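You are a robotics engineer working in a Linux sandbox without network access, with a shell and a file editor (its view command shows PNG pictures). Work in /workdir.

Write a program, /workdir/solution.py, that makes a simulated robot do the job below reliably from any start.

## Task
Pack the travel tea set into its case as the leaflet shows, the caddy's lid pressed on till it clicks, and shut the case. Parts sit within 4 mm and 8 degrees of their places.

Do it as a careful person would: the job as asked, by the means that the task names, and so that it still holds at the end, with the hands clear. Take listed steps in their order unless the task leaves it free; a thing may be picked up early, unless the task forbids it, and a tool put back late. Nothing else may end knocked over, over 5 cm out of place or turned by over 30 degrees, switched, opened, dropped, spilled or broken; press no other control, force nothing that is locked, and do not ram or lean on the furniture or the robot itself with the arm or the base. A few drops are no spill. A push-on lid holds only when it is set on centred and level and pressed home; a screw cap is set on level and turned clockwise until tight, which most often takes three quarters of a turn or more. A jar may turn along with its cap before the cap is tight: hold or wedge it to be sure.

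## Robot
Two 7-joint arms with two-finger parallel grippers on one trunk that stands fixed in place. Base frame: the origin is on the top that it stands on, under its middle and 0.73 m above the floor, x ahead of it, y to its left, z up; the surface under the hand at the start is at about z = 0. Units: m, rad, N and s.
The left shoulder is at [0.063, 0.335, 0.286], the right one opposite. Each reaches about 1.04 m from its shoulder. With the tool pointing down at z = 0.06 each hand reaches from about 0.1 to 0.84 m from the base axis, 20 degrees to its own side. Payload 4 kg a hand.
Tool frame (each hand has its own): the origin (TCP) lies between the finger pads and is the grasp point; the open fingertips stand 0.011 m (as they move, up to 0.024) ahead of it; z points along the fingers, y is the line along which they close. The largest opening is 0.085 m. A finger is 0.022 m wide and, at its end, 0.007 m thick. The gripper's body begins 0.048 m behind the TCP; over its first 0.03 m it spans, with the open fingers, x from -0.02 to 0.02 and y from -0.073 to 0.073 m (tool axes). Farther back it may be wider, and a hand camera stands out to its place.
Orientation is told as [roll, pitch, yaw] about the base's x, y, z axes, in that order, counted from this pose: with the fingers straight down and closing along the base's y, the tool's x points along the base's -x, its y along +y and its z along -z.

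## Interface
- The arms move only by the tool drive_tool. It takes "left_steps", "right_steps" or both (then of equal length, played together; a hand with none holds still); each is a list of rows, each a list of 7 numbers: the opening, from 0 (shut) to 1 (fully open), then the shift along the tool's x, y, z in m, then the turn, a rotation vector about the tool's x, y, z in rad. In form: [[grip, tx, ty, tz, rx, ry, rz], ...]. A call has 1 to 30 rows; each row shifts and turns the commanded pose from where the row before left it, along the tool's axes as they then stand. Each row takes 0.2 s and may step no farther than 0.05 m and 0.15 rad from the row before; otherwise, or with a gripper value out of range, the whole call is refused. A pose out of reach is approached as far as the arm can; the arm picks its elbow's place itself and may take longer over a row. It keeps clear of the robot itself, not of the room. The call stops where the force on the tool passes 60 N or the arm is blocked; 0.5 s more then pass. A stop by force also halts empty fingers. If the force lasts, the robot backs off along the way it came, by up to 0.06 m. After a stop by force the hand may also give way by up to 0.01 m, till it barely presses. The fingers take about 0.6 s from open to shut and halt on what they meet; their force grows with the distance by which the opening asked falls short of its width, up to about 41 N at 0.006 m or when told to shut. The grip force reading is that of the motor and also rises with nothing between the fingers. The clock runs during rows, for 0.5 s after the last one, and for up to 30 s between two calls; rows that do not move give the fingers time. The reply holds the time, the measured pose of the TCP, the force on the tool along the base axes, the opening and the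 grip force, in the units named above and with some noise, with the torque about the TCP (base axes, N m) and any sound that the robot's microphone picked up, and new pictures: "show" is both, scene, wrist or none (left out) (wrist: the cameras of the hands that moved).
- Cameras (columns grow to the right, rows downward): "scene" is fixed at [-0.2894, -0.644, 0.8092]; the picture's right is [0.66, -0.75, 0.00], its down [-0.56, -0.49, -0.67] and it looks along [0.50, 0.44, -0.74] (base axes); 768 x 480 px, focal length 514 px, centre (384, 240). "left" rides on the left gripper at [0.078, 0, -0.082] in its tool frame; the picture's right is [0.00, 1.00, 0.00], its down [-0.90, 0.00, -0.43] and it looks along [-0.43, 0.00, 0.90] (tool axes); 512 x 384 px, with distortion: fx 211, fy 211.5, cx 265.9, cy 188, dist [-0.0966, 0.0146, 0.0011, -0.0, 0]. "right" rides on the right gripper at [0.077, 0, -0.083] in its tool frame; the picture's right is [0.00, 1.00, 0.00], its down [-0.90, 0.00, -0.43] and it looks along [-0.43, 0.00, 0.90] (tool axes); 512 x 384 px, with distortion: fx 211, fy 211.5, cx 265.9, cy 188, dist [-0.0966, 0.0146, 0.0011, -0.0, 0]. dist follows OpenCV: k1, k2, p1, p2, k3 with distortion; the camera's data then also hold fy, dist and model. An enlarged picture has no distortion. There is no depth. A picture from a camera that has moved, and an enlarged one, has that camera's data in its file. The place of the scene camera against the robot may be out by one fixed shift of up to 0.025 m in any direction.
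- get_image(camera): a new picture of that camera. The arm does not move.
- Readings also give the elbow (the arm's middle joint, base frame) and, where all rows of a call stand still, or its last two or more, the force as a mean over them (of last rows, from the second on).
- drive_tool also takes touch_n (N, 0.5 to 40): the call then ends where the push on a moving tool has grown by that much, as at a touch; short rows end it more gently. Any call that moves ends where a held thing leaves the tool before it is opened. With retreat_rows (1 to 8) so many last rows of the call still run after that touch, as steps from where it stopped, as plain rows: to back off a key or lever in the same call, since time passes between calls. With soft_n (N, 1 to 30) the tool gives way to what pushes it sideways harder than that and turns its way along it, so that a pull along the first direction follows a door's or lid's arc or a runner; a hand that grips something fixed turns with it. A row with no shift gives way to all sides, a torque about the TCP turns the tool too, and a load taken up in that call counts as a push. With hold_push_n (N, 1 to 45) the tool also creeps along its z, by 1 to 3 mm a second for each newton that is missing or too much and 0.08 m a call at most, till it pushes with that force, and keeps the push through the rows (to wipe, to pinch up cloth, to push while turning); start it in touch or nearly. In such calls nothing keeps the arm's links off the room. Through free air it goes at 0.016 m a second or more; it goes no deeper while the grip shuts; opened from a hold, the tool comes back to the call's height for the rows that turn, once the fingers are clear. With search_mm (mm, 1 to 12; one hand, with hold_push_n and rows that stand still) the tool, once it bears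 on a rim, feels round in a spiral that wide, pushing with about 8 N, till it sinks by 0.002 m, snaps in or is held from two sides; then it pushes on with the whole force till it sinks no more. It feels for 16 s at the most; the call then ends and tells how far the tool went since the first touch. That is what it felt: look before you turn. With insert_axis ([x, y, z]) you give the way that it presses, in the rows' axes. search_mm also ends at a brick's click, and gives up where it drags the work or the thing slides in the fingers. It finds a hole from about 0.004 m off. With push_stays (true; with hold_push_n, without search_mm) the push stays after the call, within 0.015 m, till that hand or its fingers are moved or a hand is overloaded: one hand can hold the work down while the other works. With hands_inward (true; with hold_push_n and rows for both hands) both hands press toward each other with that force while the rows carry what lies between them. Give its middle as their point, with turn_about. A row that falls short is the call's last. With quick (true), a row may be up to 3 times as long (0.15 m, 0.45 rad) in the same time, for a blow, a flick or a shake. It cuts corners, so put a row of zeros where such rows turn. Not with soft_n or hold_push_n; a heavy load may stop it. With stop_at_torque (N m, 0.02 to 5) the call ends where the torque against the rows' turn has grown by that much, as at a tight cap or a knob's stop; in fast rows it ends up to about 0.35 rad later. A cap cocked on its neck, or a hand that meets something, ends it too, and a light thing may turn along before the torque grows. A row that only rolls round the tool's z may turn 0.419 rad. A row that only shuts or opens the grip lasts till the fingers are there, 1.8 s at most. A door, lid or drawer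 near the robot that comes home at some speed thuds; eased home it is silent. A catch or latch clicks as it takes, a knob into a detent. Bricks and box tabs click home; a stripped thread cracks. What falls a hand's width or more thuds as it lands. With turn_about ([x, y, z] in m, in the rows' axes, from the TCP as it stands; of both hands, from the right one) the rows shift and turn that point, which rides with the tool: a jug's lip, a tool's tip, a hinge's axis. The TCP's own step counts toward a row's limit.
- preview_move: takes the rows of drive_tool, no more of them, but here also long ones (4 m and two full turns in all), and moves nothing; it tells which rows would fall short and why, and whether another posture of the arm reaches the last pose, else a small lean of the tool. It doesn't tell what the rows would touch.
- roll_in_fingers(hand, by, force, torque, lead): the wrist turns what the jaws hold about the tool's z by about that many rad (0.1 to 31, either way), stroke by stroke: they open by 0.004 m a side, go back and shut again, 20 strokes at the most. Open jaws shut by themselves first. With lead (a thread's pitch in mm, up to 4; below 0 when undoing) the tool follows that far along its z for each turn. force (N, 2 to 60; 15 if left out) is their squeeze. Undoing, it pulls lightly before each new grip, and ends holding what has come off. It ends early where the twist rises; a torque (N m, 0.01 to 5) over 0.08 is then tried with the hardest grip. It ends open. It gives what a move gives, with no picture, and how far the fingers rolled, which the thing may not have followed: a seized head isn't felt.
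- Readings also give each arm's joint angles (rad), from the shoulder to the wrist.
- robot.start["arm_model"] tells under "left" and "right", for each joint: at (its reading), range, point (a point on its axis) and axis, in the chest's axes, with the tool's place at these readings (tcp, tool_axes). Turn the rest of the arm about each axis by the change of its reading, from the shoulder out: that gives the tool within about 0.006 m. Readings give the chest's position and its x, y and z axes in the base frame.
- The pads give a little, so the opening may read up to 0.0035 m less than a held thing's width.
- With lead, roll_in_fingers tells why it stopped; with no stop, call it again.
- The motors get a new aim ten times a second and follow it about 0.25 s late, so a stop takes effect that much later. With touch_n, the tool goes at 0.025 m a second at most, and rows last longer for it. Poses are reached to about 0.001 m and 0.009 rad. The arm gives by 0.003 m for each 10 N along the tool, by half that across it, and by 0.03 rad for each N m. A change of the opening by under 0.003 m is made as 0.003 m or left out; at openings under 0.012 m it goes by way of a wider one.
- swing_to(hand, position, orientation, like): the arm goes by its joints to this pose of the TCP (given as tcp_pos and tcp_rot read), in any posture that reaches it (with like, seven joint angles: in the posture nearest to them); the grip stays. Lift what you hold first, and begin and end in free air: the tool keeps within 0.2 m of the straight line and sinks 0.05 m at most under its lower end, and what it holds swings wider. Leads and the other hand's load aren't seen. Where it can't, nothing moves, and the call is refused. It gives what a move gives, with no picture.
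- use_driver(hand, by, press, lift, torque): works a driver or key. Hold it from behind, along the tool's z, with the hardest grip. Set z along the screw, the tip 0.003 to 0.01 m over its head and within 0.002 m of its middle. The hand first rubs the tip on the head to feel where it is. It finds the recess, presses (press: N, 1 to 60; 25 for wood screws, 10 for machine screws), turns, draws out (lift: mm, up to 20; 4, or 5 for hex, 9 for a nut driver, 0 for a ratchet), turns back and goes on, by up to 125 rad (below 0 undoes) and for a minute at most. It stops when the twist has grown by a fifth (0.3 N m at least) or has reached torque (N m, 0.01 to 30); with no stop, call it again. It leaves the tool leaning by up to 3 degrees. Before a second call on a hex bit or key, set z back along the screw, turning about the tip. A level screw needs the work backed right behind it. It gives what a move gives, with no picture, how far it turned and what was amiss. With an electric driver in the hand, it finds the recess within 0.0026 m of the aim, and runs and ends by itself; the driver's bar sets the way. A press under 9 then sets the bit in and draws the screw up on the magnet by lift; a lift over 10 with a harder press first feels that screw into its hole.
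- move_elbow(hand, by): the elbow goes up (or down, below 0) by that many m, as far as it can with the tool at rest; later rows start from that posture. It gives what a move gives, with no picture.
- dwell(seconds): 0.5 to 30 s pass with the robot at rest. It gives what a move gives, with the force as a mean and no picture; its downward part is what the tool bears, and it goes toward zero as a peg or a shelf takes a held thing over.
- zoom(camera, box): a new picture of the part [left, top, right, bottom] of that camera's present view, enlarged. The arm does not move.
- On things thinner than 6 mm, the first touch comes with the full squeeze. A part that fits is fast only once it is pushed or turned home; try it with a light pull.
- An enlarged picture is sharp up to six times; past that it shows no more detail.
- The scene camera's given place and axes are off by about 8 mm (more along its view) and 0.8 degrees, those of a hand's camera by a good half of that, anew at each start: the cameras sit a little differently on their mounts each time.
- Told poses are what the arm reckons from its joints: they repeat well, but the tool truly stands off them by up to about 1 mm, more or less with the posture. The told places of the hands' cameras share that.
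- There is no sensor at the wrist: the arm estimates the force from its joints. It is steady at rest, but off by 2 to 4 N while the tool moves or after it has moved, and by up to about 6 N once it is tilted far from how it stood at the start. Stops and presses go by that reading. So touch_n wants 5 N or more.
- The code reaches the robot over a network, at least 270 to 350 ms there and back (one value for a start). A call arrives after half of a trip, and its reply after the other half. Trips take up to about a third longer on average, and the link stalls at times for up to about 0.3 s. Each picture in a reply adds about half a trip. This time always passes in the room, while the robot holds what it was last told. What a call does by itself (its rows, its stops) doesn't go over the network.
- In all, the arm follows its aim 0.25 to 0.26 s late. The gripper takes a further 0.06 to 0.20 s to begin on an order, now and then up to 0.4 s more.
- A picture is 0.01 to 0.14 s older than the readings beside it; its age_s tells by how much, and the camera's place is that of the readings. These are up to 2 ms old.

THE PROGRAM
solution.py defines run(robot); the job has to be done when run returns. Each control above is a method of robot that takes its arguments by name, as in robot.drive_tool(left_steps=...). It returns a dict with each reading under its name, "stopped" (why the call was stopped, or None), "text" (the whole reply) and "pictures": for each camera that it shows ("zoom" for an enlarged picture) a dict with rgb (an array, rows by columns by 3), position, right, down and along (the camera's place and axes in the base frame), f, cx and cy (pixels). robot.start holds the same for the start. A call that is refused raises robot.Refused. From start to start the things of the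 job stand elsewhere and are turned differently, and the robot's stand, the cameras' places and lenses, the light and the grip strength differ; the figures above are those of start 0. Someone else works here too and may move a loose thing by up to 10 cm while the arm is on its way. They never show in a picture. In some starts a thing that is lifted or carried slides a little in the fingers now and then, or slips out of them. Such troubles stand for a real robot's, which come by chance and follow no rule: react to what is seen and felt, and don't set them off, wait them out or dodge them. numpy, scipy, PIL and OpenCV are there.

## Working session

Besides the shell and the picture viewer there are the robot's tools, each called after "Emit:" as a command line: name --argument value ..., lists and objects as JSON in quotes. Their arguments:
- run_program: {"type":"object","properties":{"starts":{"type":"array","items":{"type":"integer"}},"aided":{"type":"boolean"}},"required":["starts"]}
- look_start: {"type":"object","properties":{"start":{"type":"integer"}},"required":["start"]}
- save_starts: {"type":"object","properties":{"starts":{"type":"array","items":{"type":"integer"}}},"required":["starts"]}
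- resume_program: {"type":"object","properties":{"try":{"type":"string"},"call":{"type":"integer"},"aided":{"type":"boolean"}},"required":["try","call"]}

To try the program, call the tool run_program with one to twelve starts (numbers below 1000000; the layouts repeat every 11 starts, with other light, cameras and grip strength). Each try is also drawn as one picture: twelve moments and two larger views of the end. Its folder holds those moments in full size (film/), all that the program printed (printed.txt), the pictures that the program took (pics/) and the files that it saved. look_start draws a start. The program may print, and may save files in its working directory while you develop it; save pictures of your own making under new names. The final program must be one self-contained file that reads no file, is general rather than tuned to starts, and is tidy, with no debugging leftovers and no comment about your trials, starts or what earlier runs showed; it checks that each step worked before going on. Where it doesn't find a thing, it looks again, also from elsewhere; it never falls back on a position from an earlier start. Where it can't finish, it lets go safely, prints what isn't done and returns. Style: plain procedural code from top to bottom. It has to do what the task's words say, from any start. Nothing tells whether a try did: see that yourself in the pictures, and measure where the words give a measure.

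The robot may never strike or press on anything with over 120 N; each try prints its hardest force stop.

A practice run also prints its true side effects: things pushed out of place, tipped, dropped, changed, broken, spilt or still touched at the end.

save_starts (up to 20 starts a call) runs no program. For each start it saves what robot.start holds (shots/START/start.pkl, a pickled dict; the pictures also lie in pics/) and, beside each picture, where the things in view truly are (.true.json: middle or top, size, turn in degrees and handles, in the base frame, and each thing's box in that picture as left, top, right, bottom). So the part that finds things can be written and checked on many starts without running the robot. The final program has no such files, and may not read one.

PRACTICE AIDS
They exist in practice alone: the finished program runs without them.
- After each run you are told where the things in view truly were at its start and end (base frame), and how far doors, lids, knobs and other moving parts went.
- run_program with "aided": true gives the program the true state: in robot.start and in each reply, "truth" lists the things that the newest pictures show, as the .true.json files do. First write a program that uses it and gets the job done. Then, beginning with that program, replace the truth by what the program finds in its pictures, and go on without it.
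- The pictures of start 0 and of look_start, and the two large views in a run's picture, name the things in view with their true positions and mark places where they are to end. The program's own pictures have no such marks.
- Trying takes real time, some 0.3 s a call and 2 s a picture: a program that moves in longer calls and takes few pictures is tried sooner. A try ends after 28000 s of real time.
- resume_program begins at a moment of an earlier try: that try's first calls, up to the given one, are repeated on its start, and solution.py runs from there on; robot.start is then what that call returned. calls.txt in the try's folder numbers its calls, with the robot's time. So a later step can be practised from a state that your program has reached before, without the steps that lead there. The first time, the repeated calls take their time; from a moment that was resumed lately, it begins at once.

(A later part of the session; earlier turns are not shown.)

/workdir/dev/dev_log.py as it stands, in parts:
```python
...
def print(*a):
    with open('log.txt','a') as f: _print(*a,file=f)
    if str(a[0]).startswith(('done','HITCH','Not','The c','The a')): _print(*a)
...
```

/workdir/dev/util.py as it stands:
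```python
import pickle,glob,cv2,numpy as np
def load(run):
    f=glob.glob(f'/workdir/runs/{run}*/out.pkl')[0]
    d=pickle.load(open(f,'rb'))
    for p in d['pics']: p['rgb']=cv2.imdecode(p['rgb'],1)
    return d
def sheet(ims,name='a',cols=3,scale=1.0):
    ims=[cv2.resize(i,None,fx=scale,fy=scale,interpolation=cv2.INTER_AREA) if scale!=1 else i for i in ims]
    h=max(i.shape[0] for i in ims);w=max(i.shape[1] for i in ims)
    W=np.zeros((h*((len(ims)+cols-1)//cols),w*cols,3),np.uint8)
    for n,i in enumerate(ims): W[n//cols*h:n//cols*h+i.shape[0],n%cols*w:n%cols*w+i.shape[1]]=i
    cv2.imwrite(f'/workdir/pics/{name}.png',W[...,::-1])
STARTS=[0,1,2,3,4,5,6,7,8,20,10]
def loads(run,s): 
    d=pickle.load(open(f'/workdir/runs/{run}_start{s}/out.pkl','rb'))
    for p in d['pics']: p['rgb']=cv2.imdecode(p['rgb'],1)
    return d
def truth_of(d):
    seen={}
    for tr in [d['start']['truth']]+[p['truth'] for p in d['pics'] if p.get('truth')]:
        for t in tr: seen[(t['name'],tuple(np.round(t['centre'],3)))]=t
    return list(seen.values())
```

View /workdir/pics/a.png

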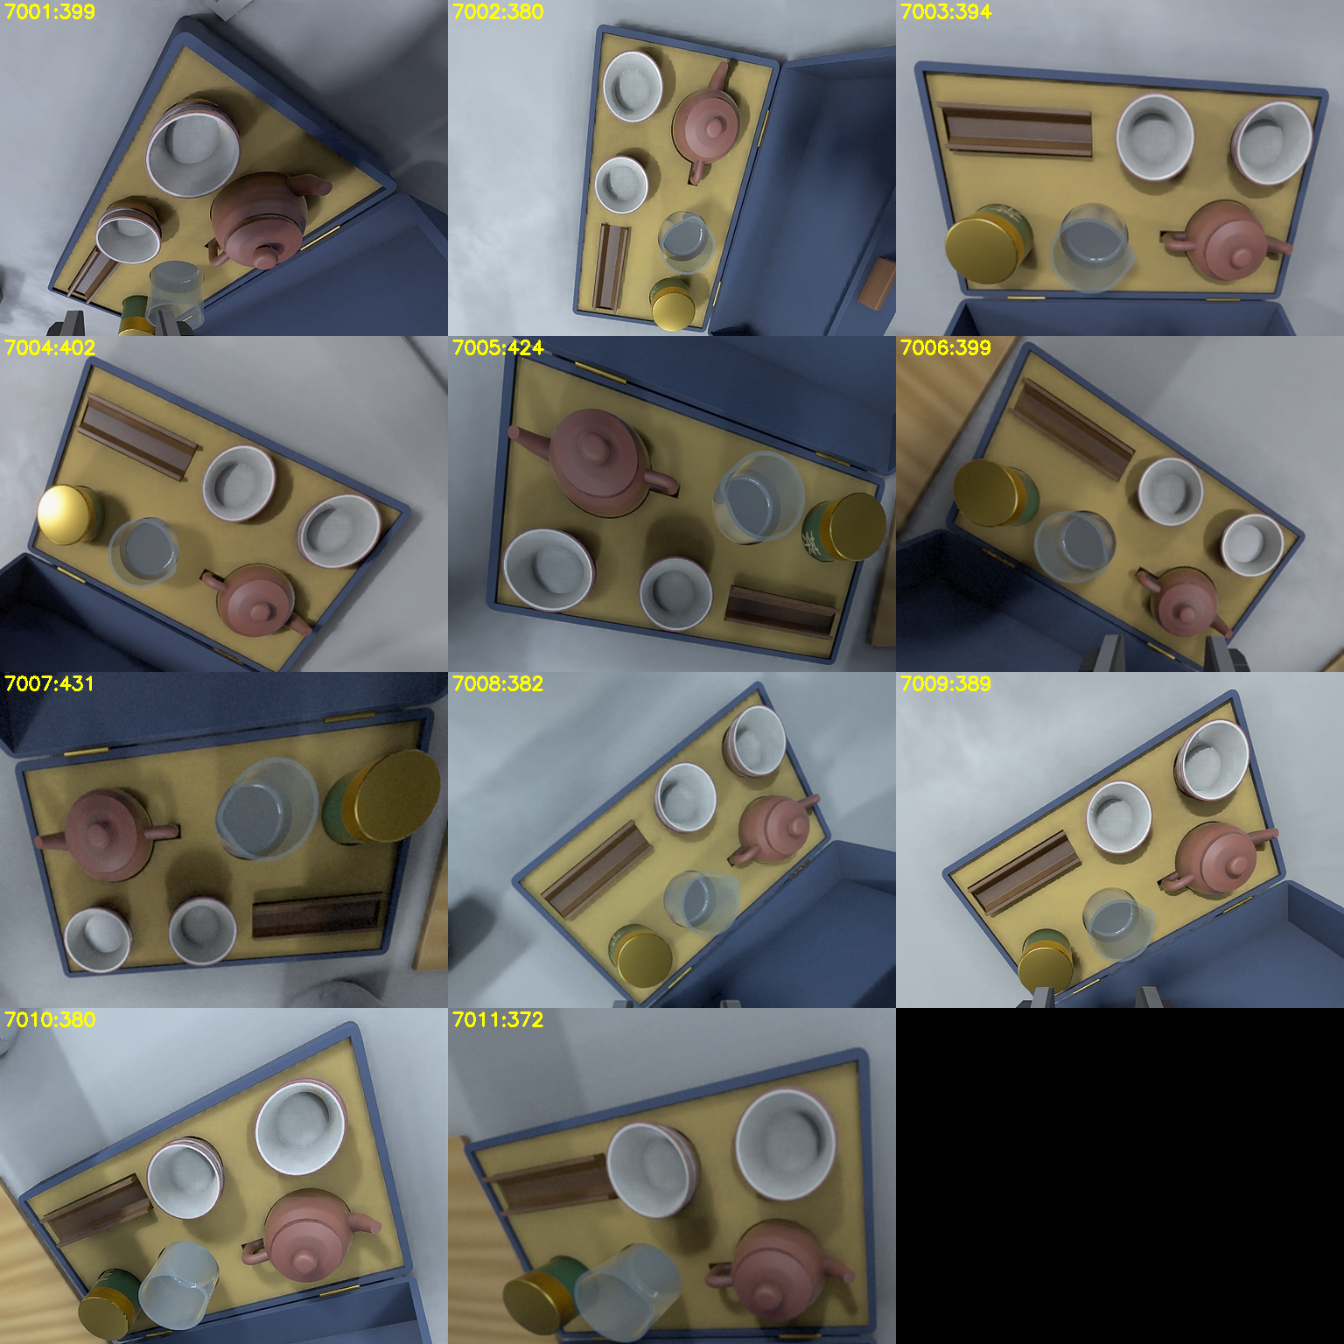

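View /workdir/pics/b.png

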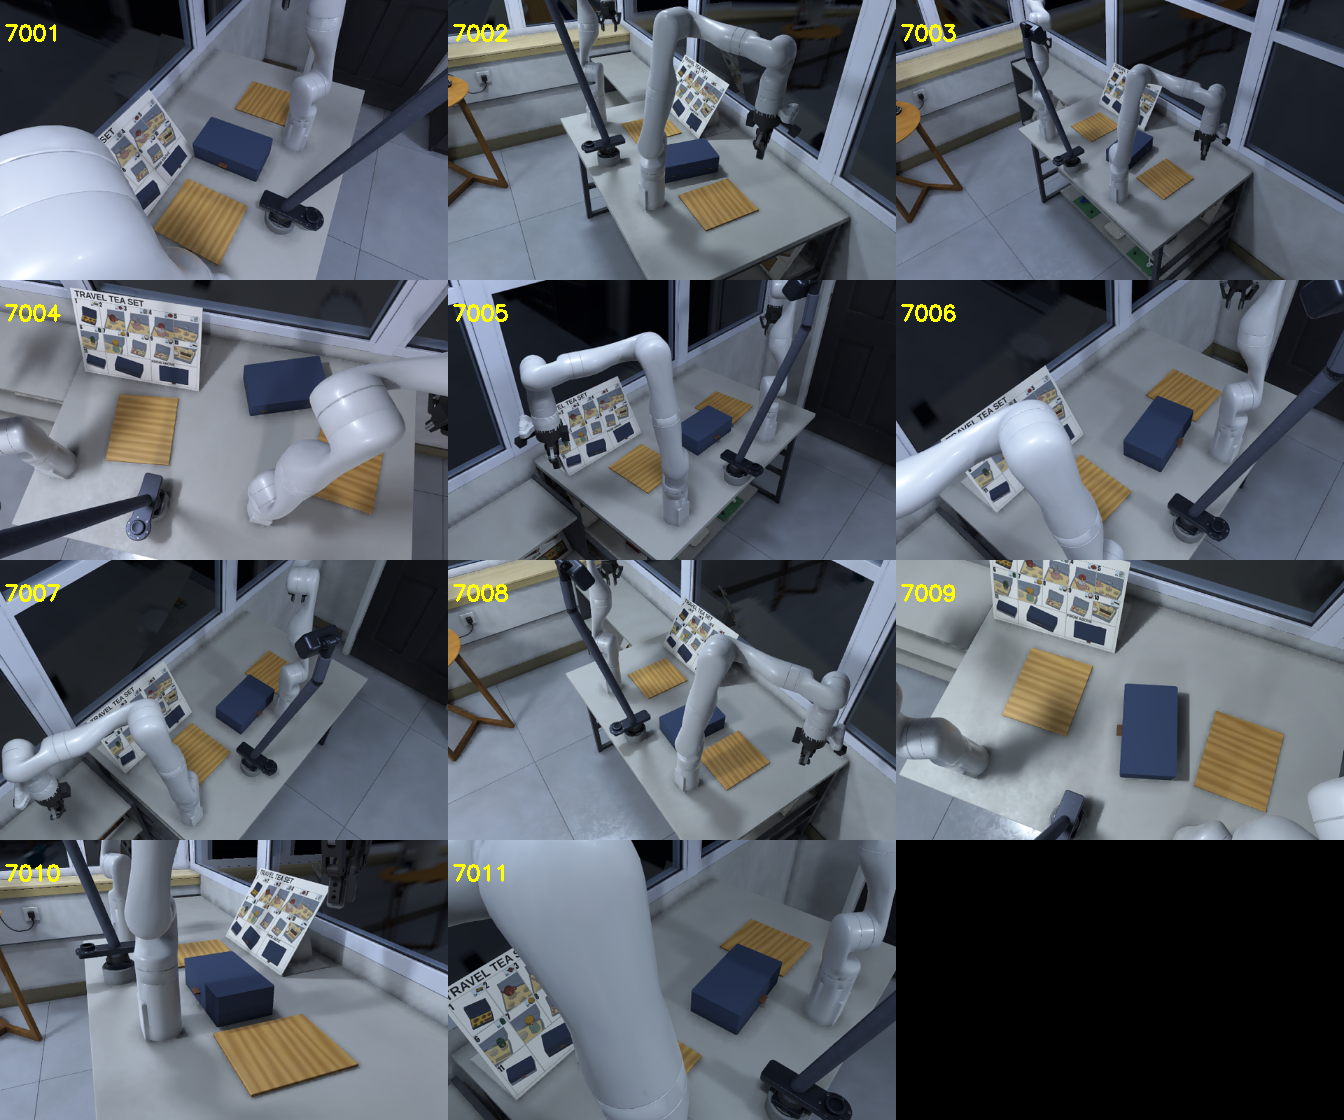

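```bash
cd /workdir/dev; export OMP_NUM_THREADS=1; cat contact.py; cat ../runs/042_start7001/printed.txt; sed -n '/^def shut_case/,/^def run/p' ../solution.py | head -220; grep -n "lid is not where" ../solution.py
```

```text
# contact.py RUN START FROM TO -> small sheet of the zoom pictures in that range of calls
import sys,glob,cv2,numpy as np
from util import sheet
run,s,a,b=sys.argv[1:5];d=f'/workdir/runs/{run}_start{s}'
zc=[int(l.split()[0]) for l in open(d+'/calls.txt') if 'zoom' in l];fs=sorted(f for f in glob.glob(d+'/pics/*.png') if '/000_' not in f)
ims=[]
for c,f in zip(zc,fs):
    if int(a)<=c<=int(b):
        im=cv2.imread(f)[...,::-1];im=cv2.resize((255*(im/255)**0.7).astype(np.uint8),(192,144),interpolation=cv2.INTER_AREA);cv2.putText(im,str(c),(3,14),0,0.5,(255,255,0),1,cv2.LINE_AA);ims.append(im)
sheet(ims,sys.argv[5] if len(sys.argv)>5 else 'a',7);print(len(ims))
Hitch: the pitcher could not be gripped
Hitch: a part slipped out of the fingers
Hitch: the case's lid is not where it was
The tea set is packed and the case is shut.
2068:        raise RuntimeError("the case's lid is not where it was")
```

```bash
cd /workdir/dev; export OMP_NUM_THREADS=1; sed -n 396,450p ../runs/042_start7001/calls.txt | tr '\n' ';'; python3 contact.py 042 7001 406 449 c
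```

```text
396 745.5 s drive_tool;397 745.8 s zoom;398 748.7 s drive_tool;399 749.1 s zoom;400 749.6 s zoom;401 750.2 s zoom;402 751.3 s zoom;403 751.9 s zoom;404 752.4 s zoom;405 752.9 s zoom;406 755.2 s drive_tool;407 758.6 s drive_tool;408 760.3 s drive_tool;409 760.6 s preview_move;410 761.0 s zoom;411 763.0 s drive_tool;412 765.3 s drive_tool;413 766.7 s drive_tool;414 773.8 s drive_tool;415 780.6 s drive_tool;416 785.3 s drive_tool;417 787.4 s drive_tool;418 789.4 s drive_tool;419 791.5 s drive_tool;420 793.7 s drive_tool;421 794.0 s zoom;422 796.2 s drive_tool;423 799.7 s drive_tool;424 803.3 s drive_tool;425 804.5 s drive_tool;426 805.8 s drive_tool;427 807.0 s drive_tool;428 808.3 s drive_tool;429 810.9 s drive_tool;430 812.9 s drive_tool;431 813.3 s zoom;432 815.3 s drive_tool;433 818.9 s drive_tool;434 820.7 s drive_tool;435 824.0 s swing_to;436 824.3 s zoom;437 827.3 s zoom;438 827.9 s zoom;439 831.0 s drive_tool;440 833.4 s drive_tool;441 833.7 s zoom;442 837.4 s zoom;443 841.1 s drive_tool;444 841.4 s zoom;445 844.9 s drive_tool;446 846.8 s drive_tool;447 848.1 s move_elbow;448 852.2 s swing_to;449 854.6 s drive_tool;9
```

View /workdir/pics/c.png

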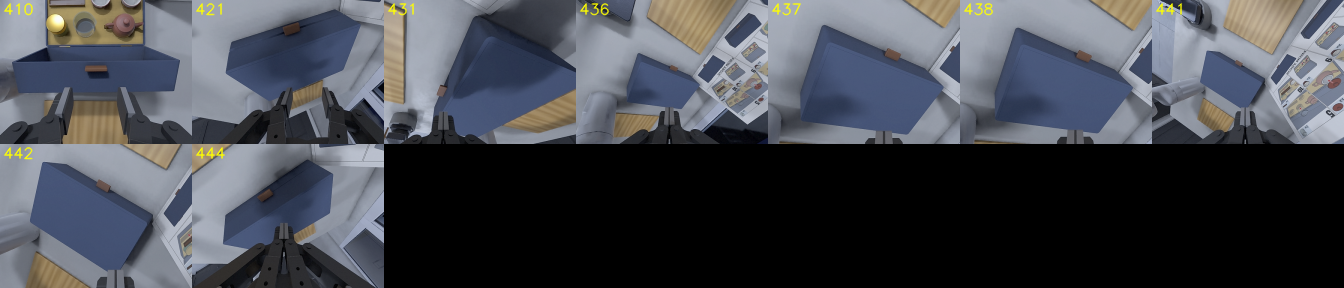

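```bash
cd /workdir; sed -n 1990,2201p solution.py
```

```text
    tilts, headings = every([tilt, -tilt] if 0 < tilt < np.pi else [tilt], np.arange(24) * np.pi / 12)
    return resting(kind, about(Z, headings) @ about(Y, tilts) @ about(Z, np.arctan2(jaws[0], jaws[1])))


def resting_places(tilt, seat, depth):
    """Free places for the held part at that tilt, first those from which it is best taken to the seat."""
    load, poses, found = state['load'], resting_poses(tilt), []
    groups = np.arange(len(poses)).reshape(-1, 4 if tilt or KINDS[load['kind']]['same'] else 24)
    for spot in free_spots(origin(tool_pose() + seat) / 2):
        places = pose(spot) @ poses
        costs = seat_cost(state['hand'], load, places @ inv(load['pose']), 8, 2.5)[0]
        gaps = [clearance(part_balls(load['kind'], place)[:, :3], 0., scenery()) for place in places]
        costs += strain(np.array(gaps) - 5, 1, 3)
        for k in [group[np.argmin(costs[group])] for group in groups if np.isfinite(costs[group]).any()]:
            part = dict(kind=load['kind'], pose=places[k])
            ways = best_holds(part, seat, depth) or [(way[0] + 40,) for way in best_holds(part, None, 0)]
            found.append((costs[k] + (ways[0][0] if ways else 1000), places[k]))
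        if len(found) >= 24 or any(cost < 8 + 3 * tilt for cost, _ in found):
            break
    return sorted(found, key=lambda way: way[0])


def set_down(tool):
    """Lowers the hand to where the held part rests, or till it touches, and lets go."""
    glide(tool, 3., touch_n=7)
    let_go()


def set_aside(number):
    """Leaves the held part, as nearly upright as its hold allows, where it can be taken by a better hold."""
    load, (seat, depth) = state['load'], seat_of(number)
    measure_load(look(around(load['kind'], tool_pose() @ load['pose'], 15)))
    for tilt in np.radians(KINDS[load['kind']]['rests']):
        for _, place in resting_places(tilt, seat, depth)[:5]:
            if hover(place[None], 8) is not None:
                measure_load(look(around(load['kind'], tool_pose() @ load['pose'], 15)))
                place = nearest_turn(load['kind'], place, tool_pose() @ load['pose'])
                return set_down(place @ inv(load['pose']))
    raise RuntimeError(f"there is no free place for the {load['kind']}")


def press_caddy_lid(number):
    """Presses the caddy's lid on till it clicks; a cocked one is pressed on its high side."""
    lid = state['packed'][number]
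    for _ in range(3):
        if not clicked():
            top = lid['pose'] @ shift(Z, 16)
            downhill = top[:3, 2] * [1, 1, 0]
            press(origin(top) - 12 * unit(downhill) * (norm(downhill) > 0.07))
            check_seated(number)
    lid['pressed'] = True
    if not is_seated(number, lid):
        unpack(number)
        raise RuntimeError("the caddy's lid does not go home")
    if not clicked():
        print("The caddy's lid looks home after the hardest press, but no click was heard.")


# ---------------------------------------------------------------- shutting the case

def measure_lid(angles):
    """Finds the lid's angle in a new picture: near one of those given, else wherever it could stand part open."""
    picture = look(np.vstack([around('lid', lid_frame(state['case'], angle), 15) for angle in angles]))

    def tried(angle):
        def place(numbers, _):
            case = state['case'] @ pose((*numbers[1:3], 0), numbers[3] * Z)
            return inv(camera(picture)) @ lid_frame(case, angle + numbers[0])

        solids = scenery('lid') + [block(lid_frame(state['case'], angle), 120, 67, 42, 72)]
        numbers, score, shown = adjust('lid', [picture], place, (0.03, 3, 3, 0.01), solids, (10, 5, 2, 1.5))
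        return score * min(shown / 0.6, 1), angle + numbers[0]

    score, angle = max(map(tried, angles))
    if score < 0.5:
        score, angle = max(map(tried, np.linspace(LID_FALLS, LID_OPEN, 14)))
    if score < 0.5:
        state['astray'] = True
        raise RuntimeError("the case's lid is not where it was")
    state['lid'] = max(angle, 0)


def reach_tab(tools):
    """Takes the hand to where it stands backed off from the tab, in a posture that lasts through the
    lid's swing. Returns whether it could."""
    set_grip(44)
    for _ in range(2):
        if not travel(backed_off(tools[0])):
            break
        if in_reach(tools):
            return True
        unwind()
    return False


def lead_lid(tools):
    """Pinches the tab from where the hand stands backed off, and leads the lid down; if it is blocked, up again."""
    path, state['sounds'] = between(tools, 5., 0.05), ''
    glide(backed_off(tools[0], 25))
    done = not glide(tools[0], 4., touch_n=8) and abs(set_grip(0) - 32) < 4
    if done and drive(path[1:], touch_n=25):
        reached = np.argmin(apart(path, aim())[0])
        done = reached > len(path) - 4
        if not done:
            drive(path[reached::-1], touch_n=25)
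    set_grip(44)
    glide(backed_off(aim(), 25), 5.)
    glide(shift(Z, 20) @ backed_off(aim(), 45))
    if not done:
        measure_lid([state['lid'], LID_ON_CATCH])
        raise RuntimeError('the lid could not be led down by its tab')
    state['lid'] = LID_ON_CATCH


def lower_lid():
    """Looks the packed parts over once more and lowers the case's lid onto its catch."""
    ways, angle = lid_swings(), state['lid']
    if ways:
        take_hand(ways[0][1])
    if angle > 1.6:
        survey_case()
        for number in set(state['packed']) - {step[3] for step in STEPS}:
            check_seated(number)
    for tools in [tools for _, hand, tools in lid_swings() if hand == state['hand']][:6]:
        if reach_tab(tools):
            measure_lid([angle])
            if abs(state['lid'] - angle) > 0.04:
                raise RuntimeError('the lid has moved')
            return lead_lid(tools)
    raise RuntimeError("there is no way to the lid's tab")


def latch_lid():
    """Presses the lowered lid home and looks whether it stays so."""
    view_case()
    measure_lid([LID_ON_CATCH / 2, LID_OPEN])
    if state['lid'] > 0.1:
        raise RuntimeError('the lid is not down')
    if not clicked():
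        press(origin(lid_frame(state['case'], state['lid']) @ pose((0, -66, LID_TOP))))
        view_case()
        measure_lid([LID_ON_CATCH / 2])
    state['shut'] = state['lid'] < (1 if clicked() else 0.3) * LID_ON_CATCH
    if not state['shut']:
        state['sounds'] = ''
        raise RuntimeError("the lid's catch has not taken")


# ---------------------------------------------------------------- the job

def next_move():
    """Does whatever is due next: finding things, a step of the leaflet, or shutting the case."""
    due = [number for number in range(len(STEPS)) if number not in state['packed']]
    lid_step = [step[0] for step in STEPS].index('caddy lid')
    if state['unrested']:
        rise_to_rest()
    elif state['cramped']:
        unwind()
    elif state['astray']:
        find_landmarks()
    elif len(state['calibrated']) < len(SIDE):
        calibrate(other_hand(state['hand']) if state['hand'] in state['calibrated'] else state['hand'])
    elif state['load']:
        deliver(due[0])
    elif missing():
        find_on_host(due[0])
        search()
    elif lid_step not in due and not state['packed'][lid_step].get('pressed'):
        press_caddy_lid(lid_step)
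    elif due:
        fetch(due[0])
    elif state['lid'] > 0.2:
        lower_lid()
    else:
        latch_lid()


def attempt(move):
    """Makes the move. Returns False, saying what went amiss, if it is broken off."""
    try:
        move()
    except Exception as hitch:
        print('Hitch:', hitch)
        return False
    return True


def withdraw():
    """Puts down what is still held and takes the working arm out of the way."""
    if state['load']:
        attempt(lambda: set_aside(len(state['packed'])))
    if state['load']:
        set_down(shift(Z, -aim()[2, 3]) @ aim())
    park()


def run(robot):
    begin(robot)
    done, patience = 0, PATIENCE
    while not state['shut'] and patience > 0:
        if attempt(next_move):
            patience -= 1
        else:
            state['hitches'], patience = state['hitches'] + 1, patience - 4
        if len(state['packed']) > done:
            done, state['hitches'], patience = len(state['packed']), 0, PATIENCE
    attempt(withdraw)
    if state['shut']:
        print('The tea set is packed and the case is shut.')
    else:
        left = [STEPS[number][0] for number in range(len(STEPS)) if number not in state['packed']]
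        print('Not done:', ', '.join([f'pack the {kind}' for kind in left] + ['shut the case']))
```

```bash
cd /workdir/dev; export OMP_NUM_THREADS=1; python3 contact.py 042 7001 95 330 a; python3 contact.py 042 7005 15 340 b; grep -n "could not be gripped" -B22 ../solution.py | head -70
```

```text
49
91
1736-    """Measures a loose part anew from close by. Returns whether it stands much as it was thought to."""
1737-    kind, before = part['kind'], part['pose']
1738-    picture = look(around(kind, before, 22))
1739-    rating, _, T = recognise(picture, [kind], centre_of(kind, before), part['fallen'], part)[0]
1740-    if rating < 0.45:
1741-        forget(part)
1742-        raise RuntimeError(f'the {kind} is not where it was')
1743-    part['pose'] = nearest_turn(kind, T, before)
1744-    distance, angle = apart(part['pose'], before)
1745-    return distance < 8 and angle < 0.12
1746-
1747-
1748-def grasp(part, hold):
1749-    """Takes the part from where the hand stands backed off from it, and lifts it."""
1750-    kind, tool, width = part['kind'], part['pose'] @ hold, width_of(part)
1751-    glide(backed_off(tool, 35))
1752-    met = glide(tool, 5., touch_n=10)
1753-    if (met or not measure(part, [look(around(kind, part['pose'], 10))], (1.5, 1.5, 1.5, 0.03, 0.03, 0.03), (3, 1))
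1754-            or not (0.65 * width if part['fallen'] else width - 4) < set_grip(0) < width + 4):
1755-        set_grip(width + WIDE)
1756-        glide(backed_off(tool), 5.)
1757-        forget(part)
1758:        raise RuntimeError(f'the {kind} could not be gripped')
```

View /workdir/pics/a.png

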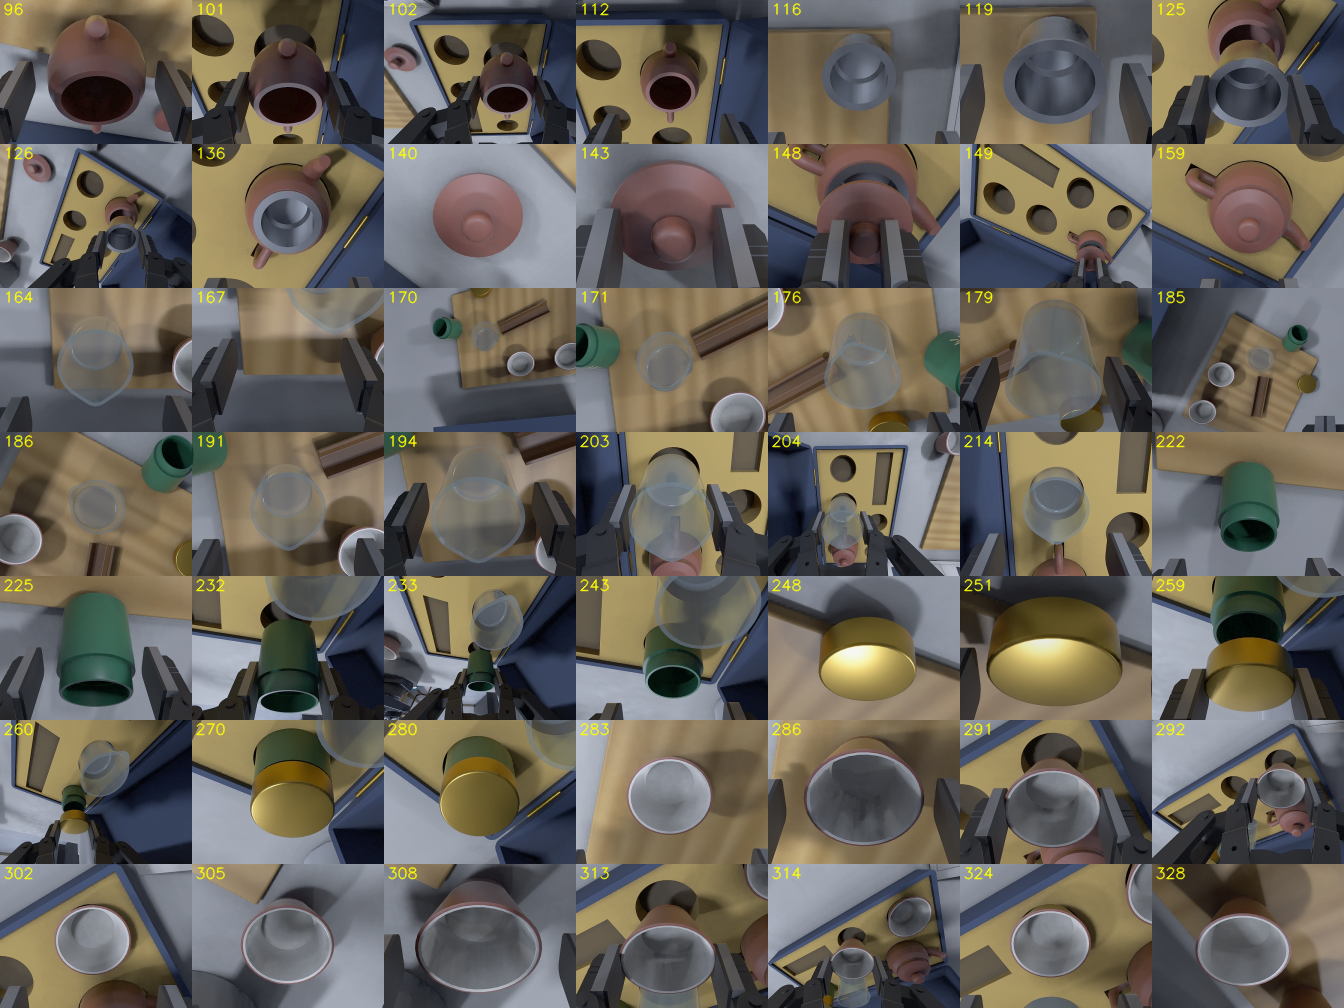

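View /workdir/pics/b.png

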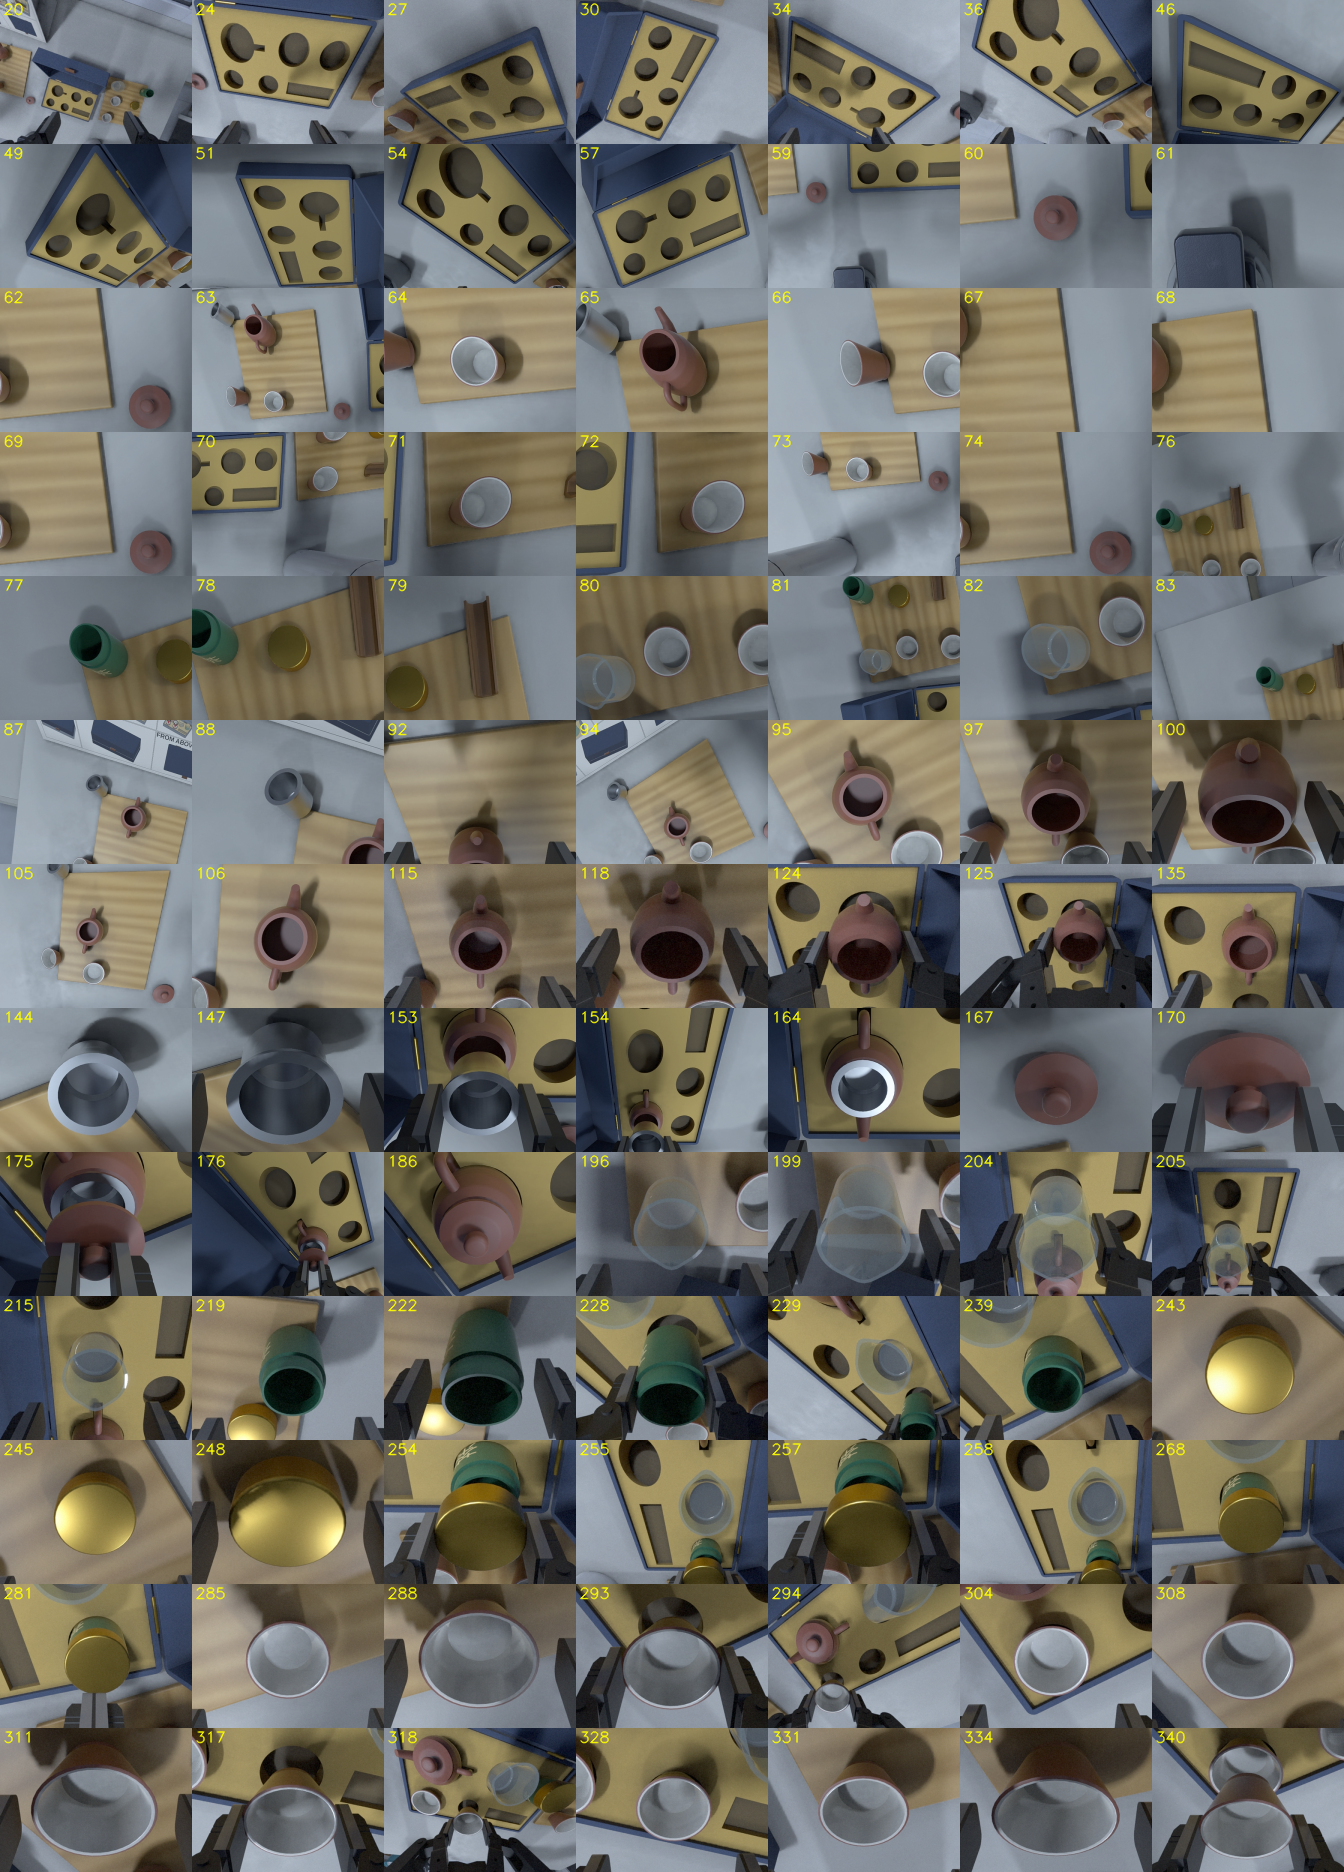

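```bash
cd /workdir/dev; export OMP_NUM_THREADS=1; cat > miss.py <<'E'
import sys,glob,cv2,numpy as np
from util import sheet
ims=[]
for run,s in [('039',409),('042',7003),('042',7004),('042',7006)]:
    d=f'/workdir/runs/{run}_start{s}'
    L=[l.split() for l in open(d+'/calls.txt') if l.split() and l.split()[0].isdigit()]
    zc=[int(l[0]) for l in L if l[-1]=='zoom'];fs=sorted(f for f in glob.glob(d+'/pics/*.png') if '/000_' not in f)
    gaps=np.diff(zc)
    hits=[i for i in range(1,len(gaps)-2) if gaps[i-1]==3 and gaps[i] in (3,4) and gaps[i+1]==1 and zc[i]>75]
    print(s,[zc[i] for i in hits])
    for i in hits[:1]:
        for k in range(i-1,i+4):
            im=cv2.imread(fs[k])[...,::-1];im=cv2.resize((255*(im/255)**0.7).astype(np.uint8),(240,180),interpolation=cv2.INTER_AREA);cv2.putText(im,f'{s}:{zc[k]}',(3,14),0,0.5,(255,255,0),1,cv2.LINE_AA);ims.append(im)
sheet(ims,'a',5)
E
python3 miss.py; cmp ../solution.py final_039.py && cmp ../solution.py ../runs/042_start7011/solution.py && echo delivered file is the tested one
```

```text
409 [107]
7003 [264]
7004 [237]
7006 [173]
delivered file is the tested one
```

View /workdir/pics/a.png

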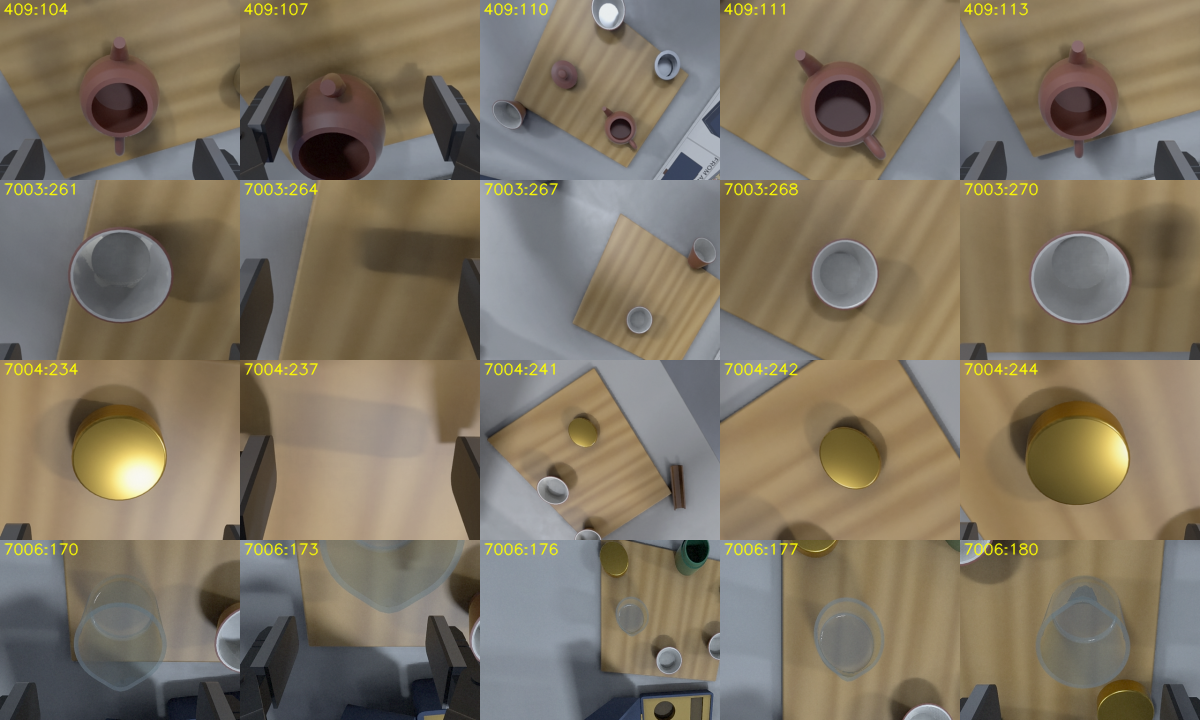

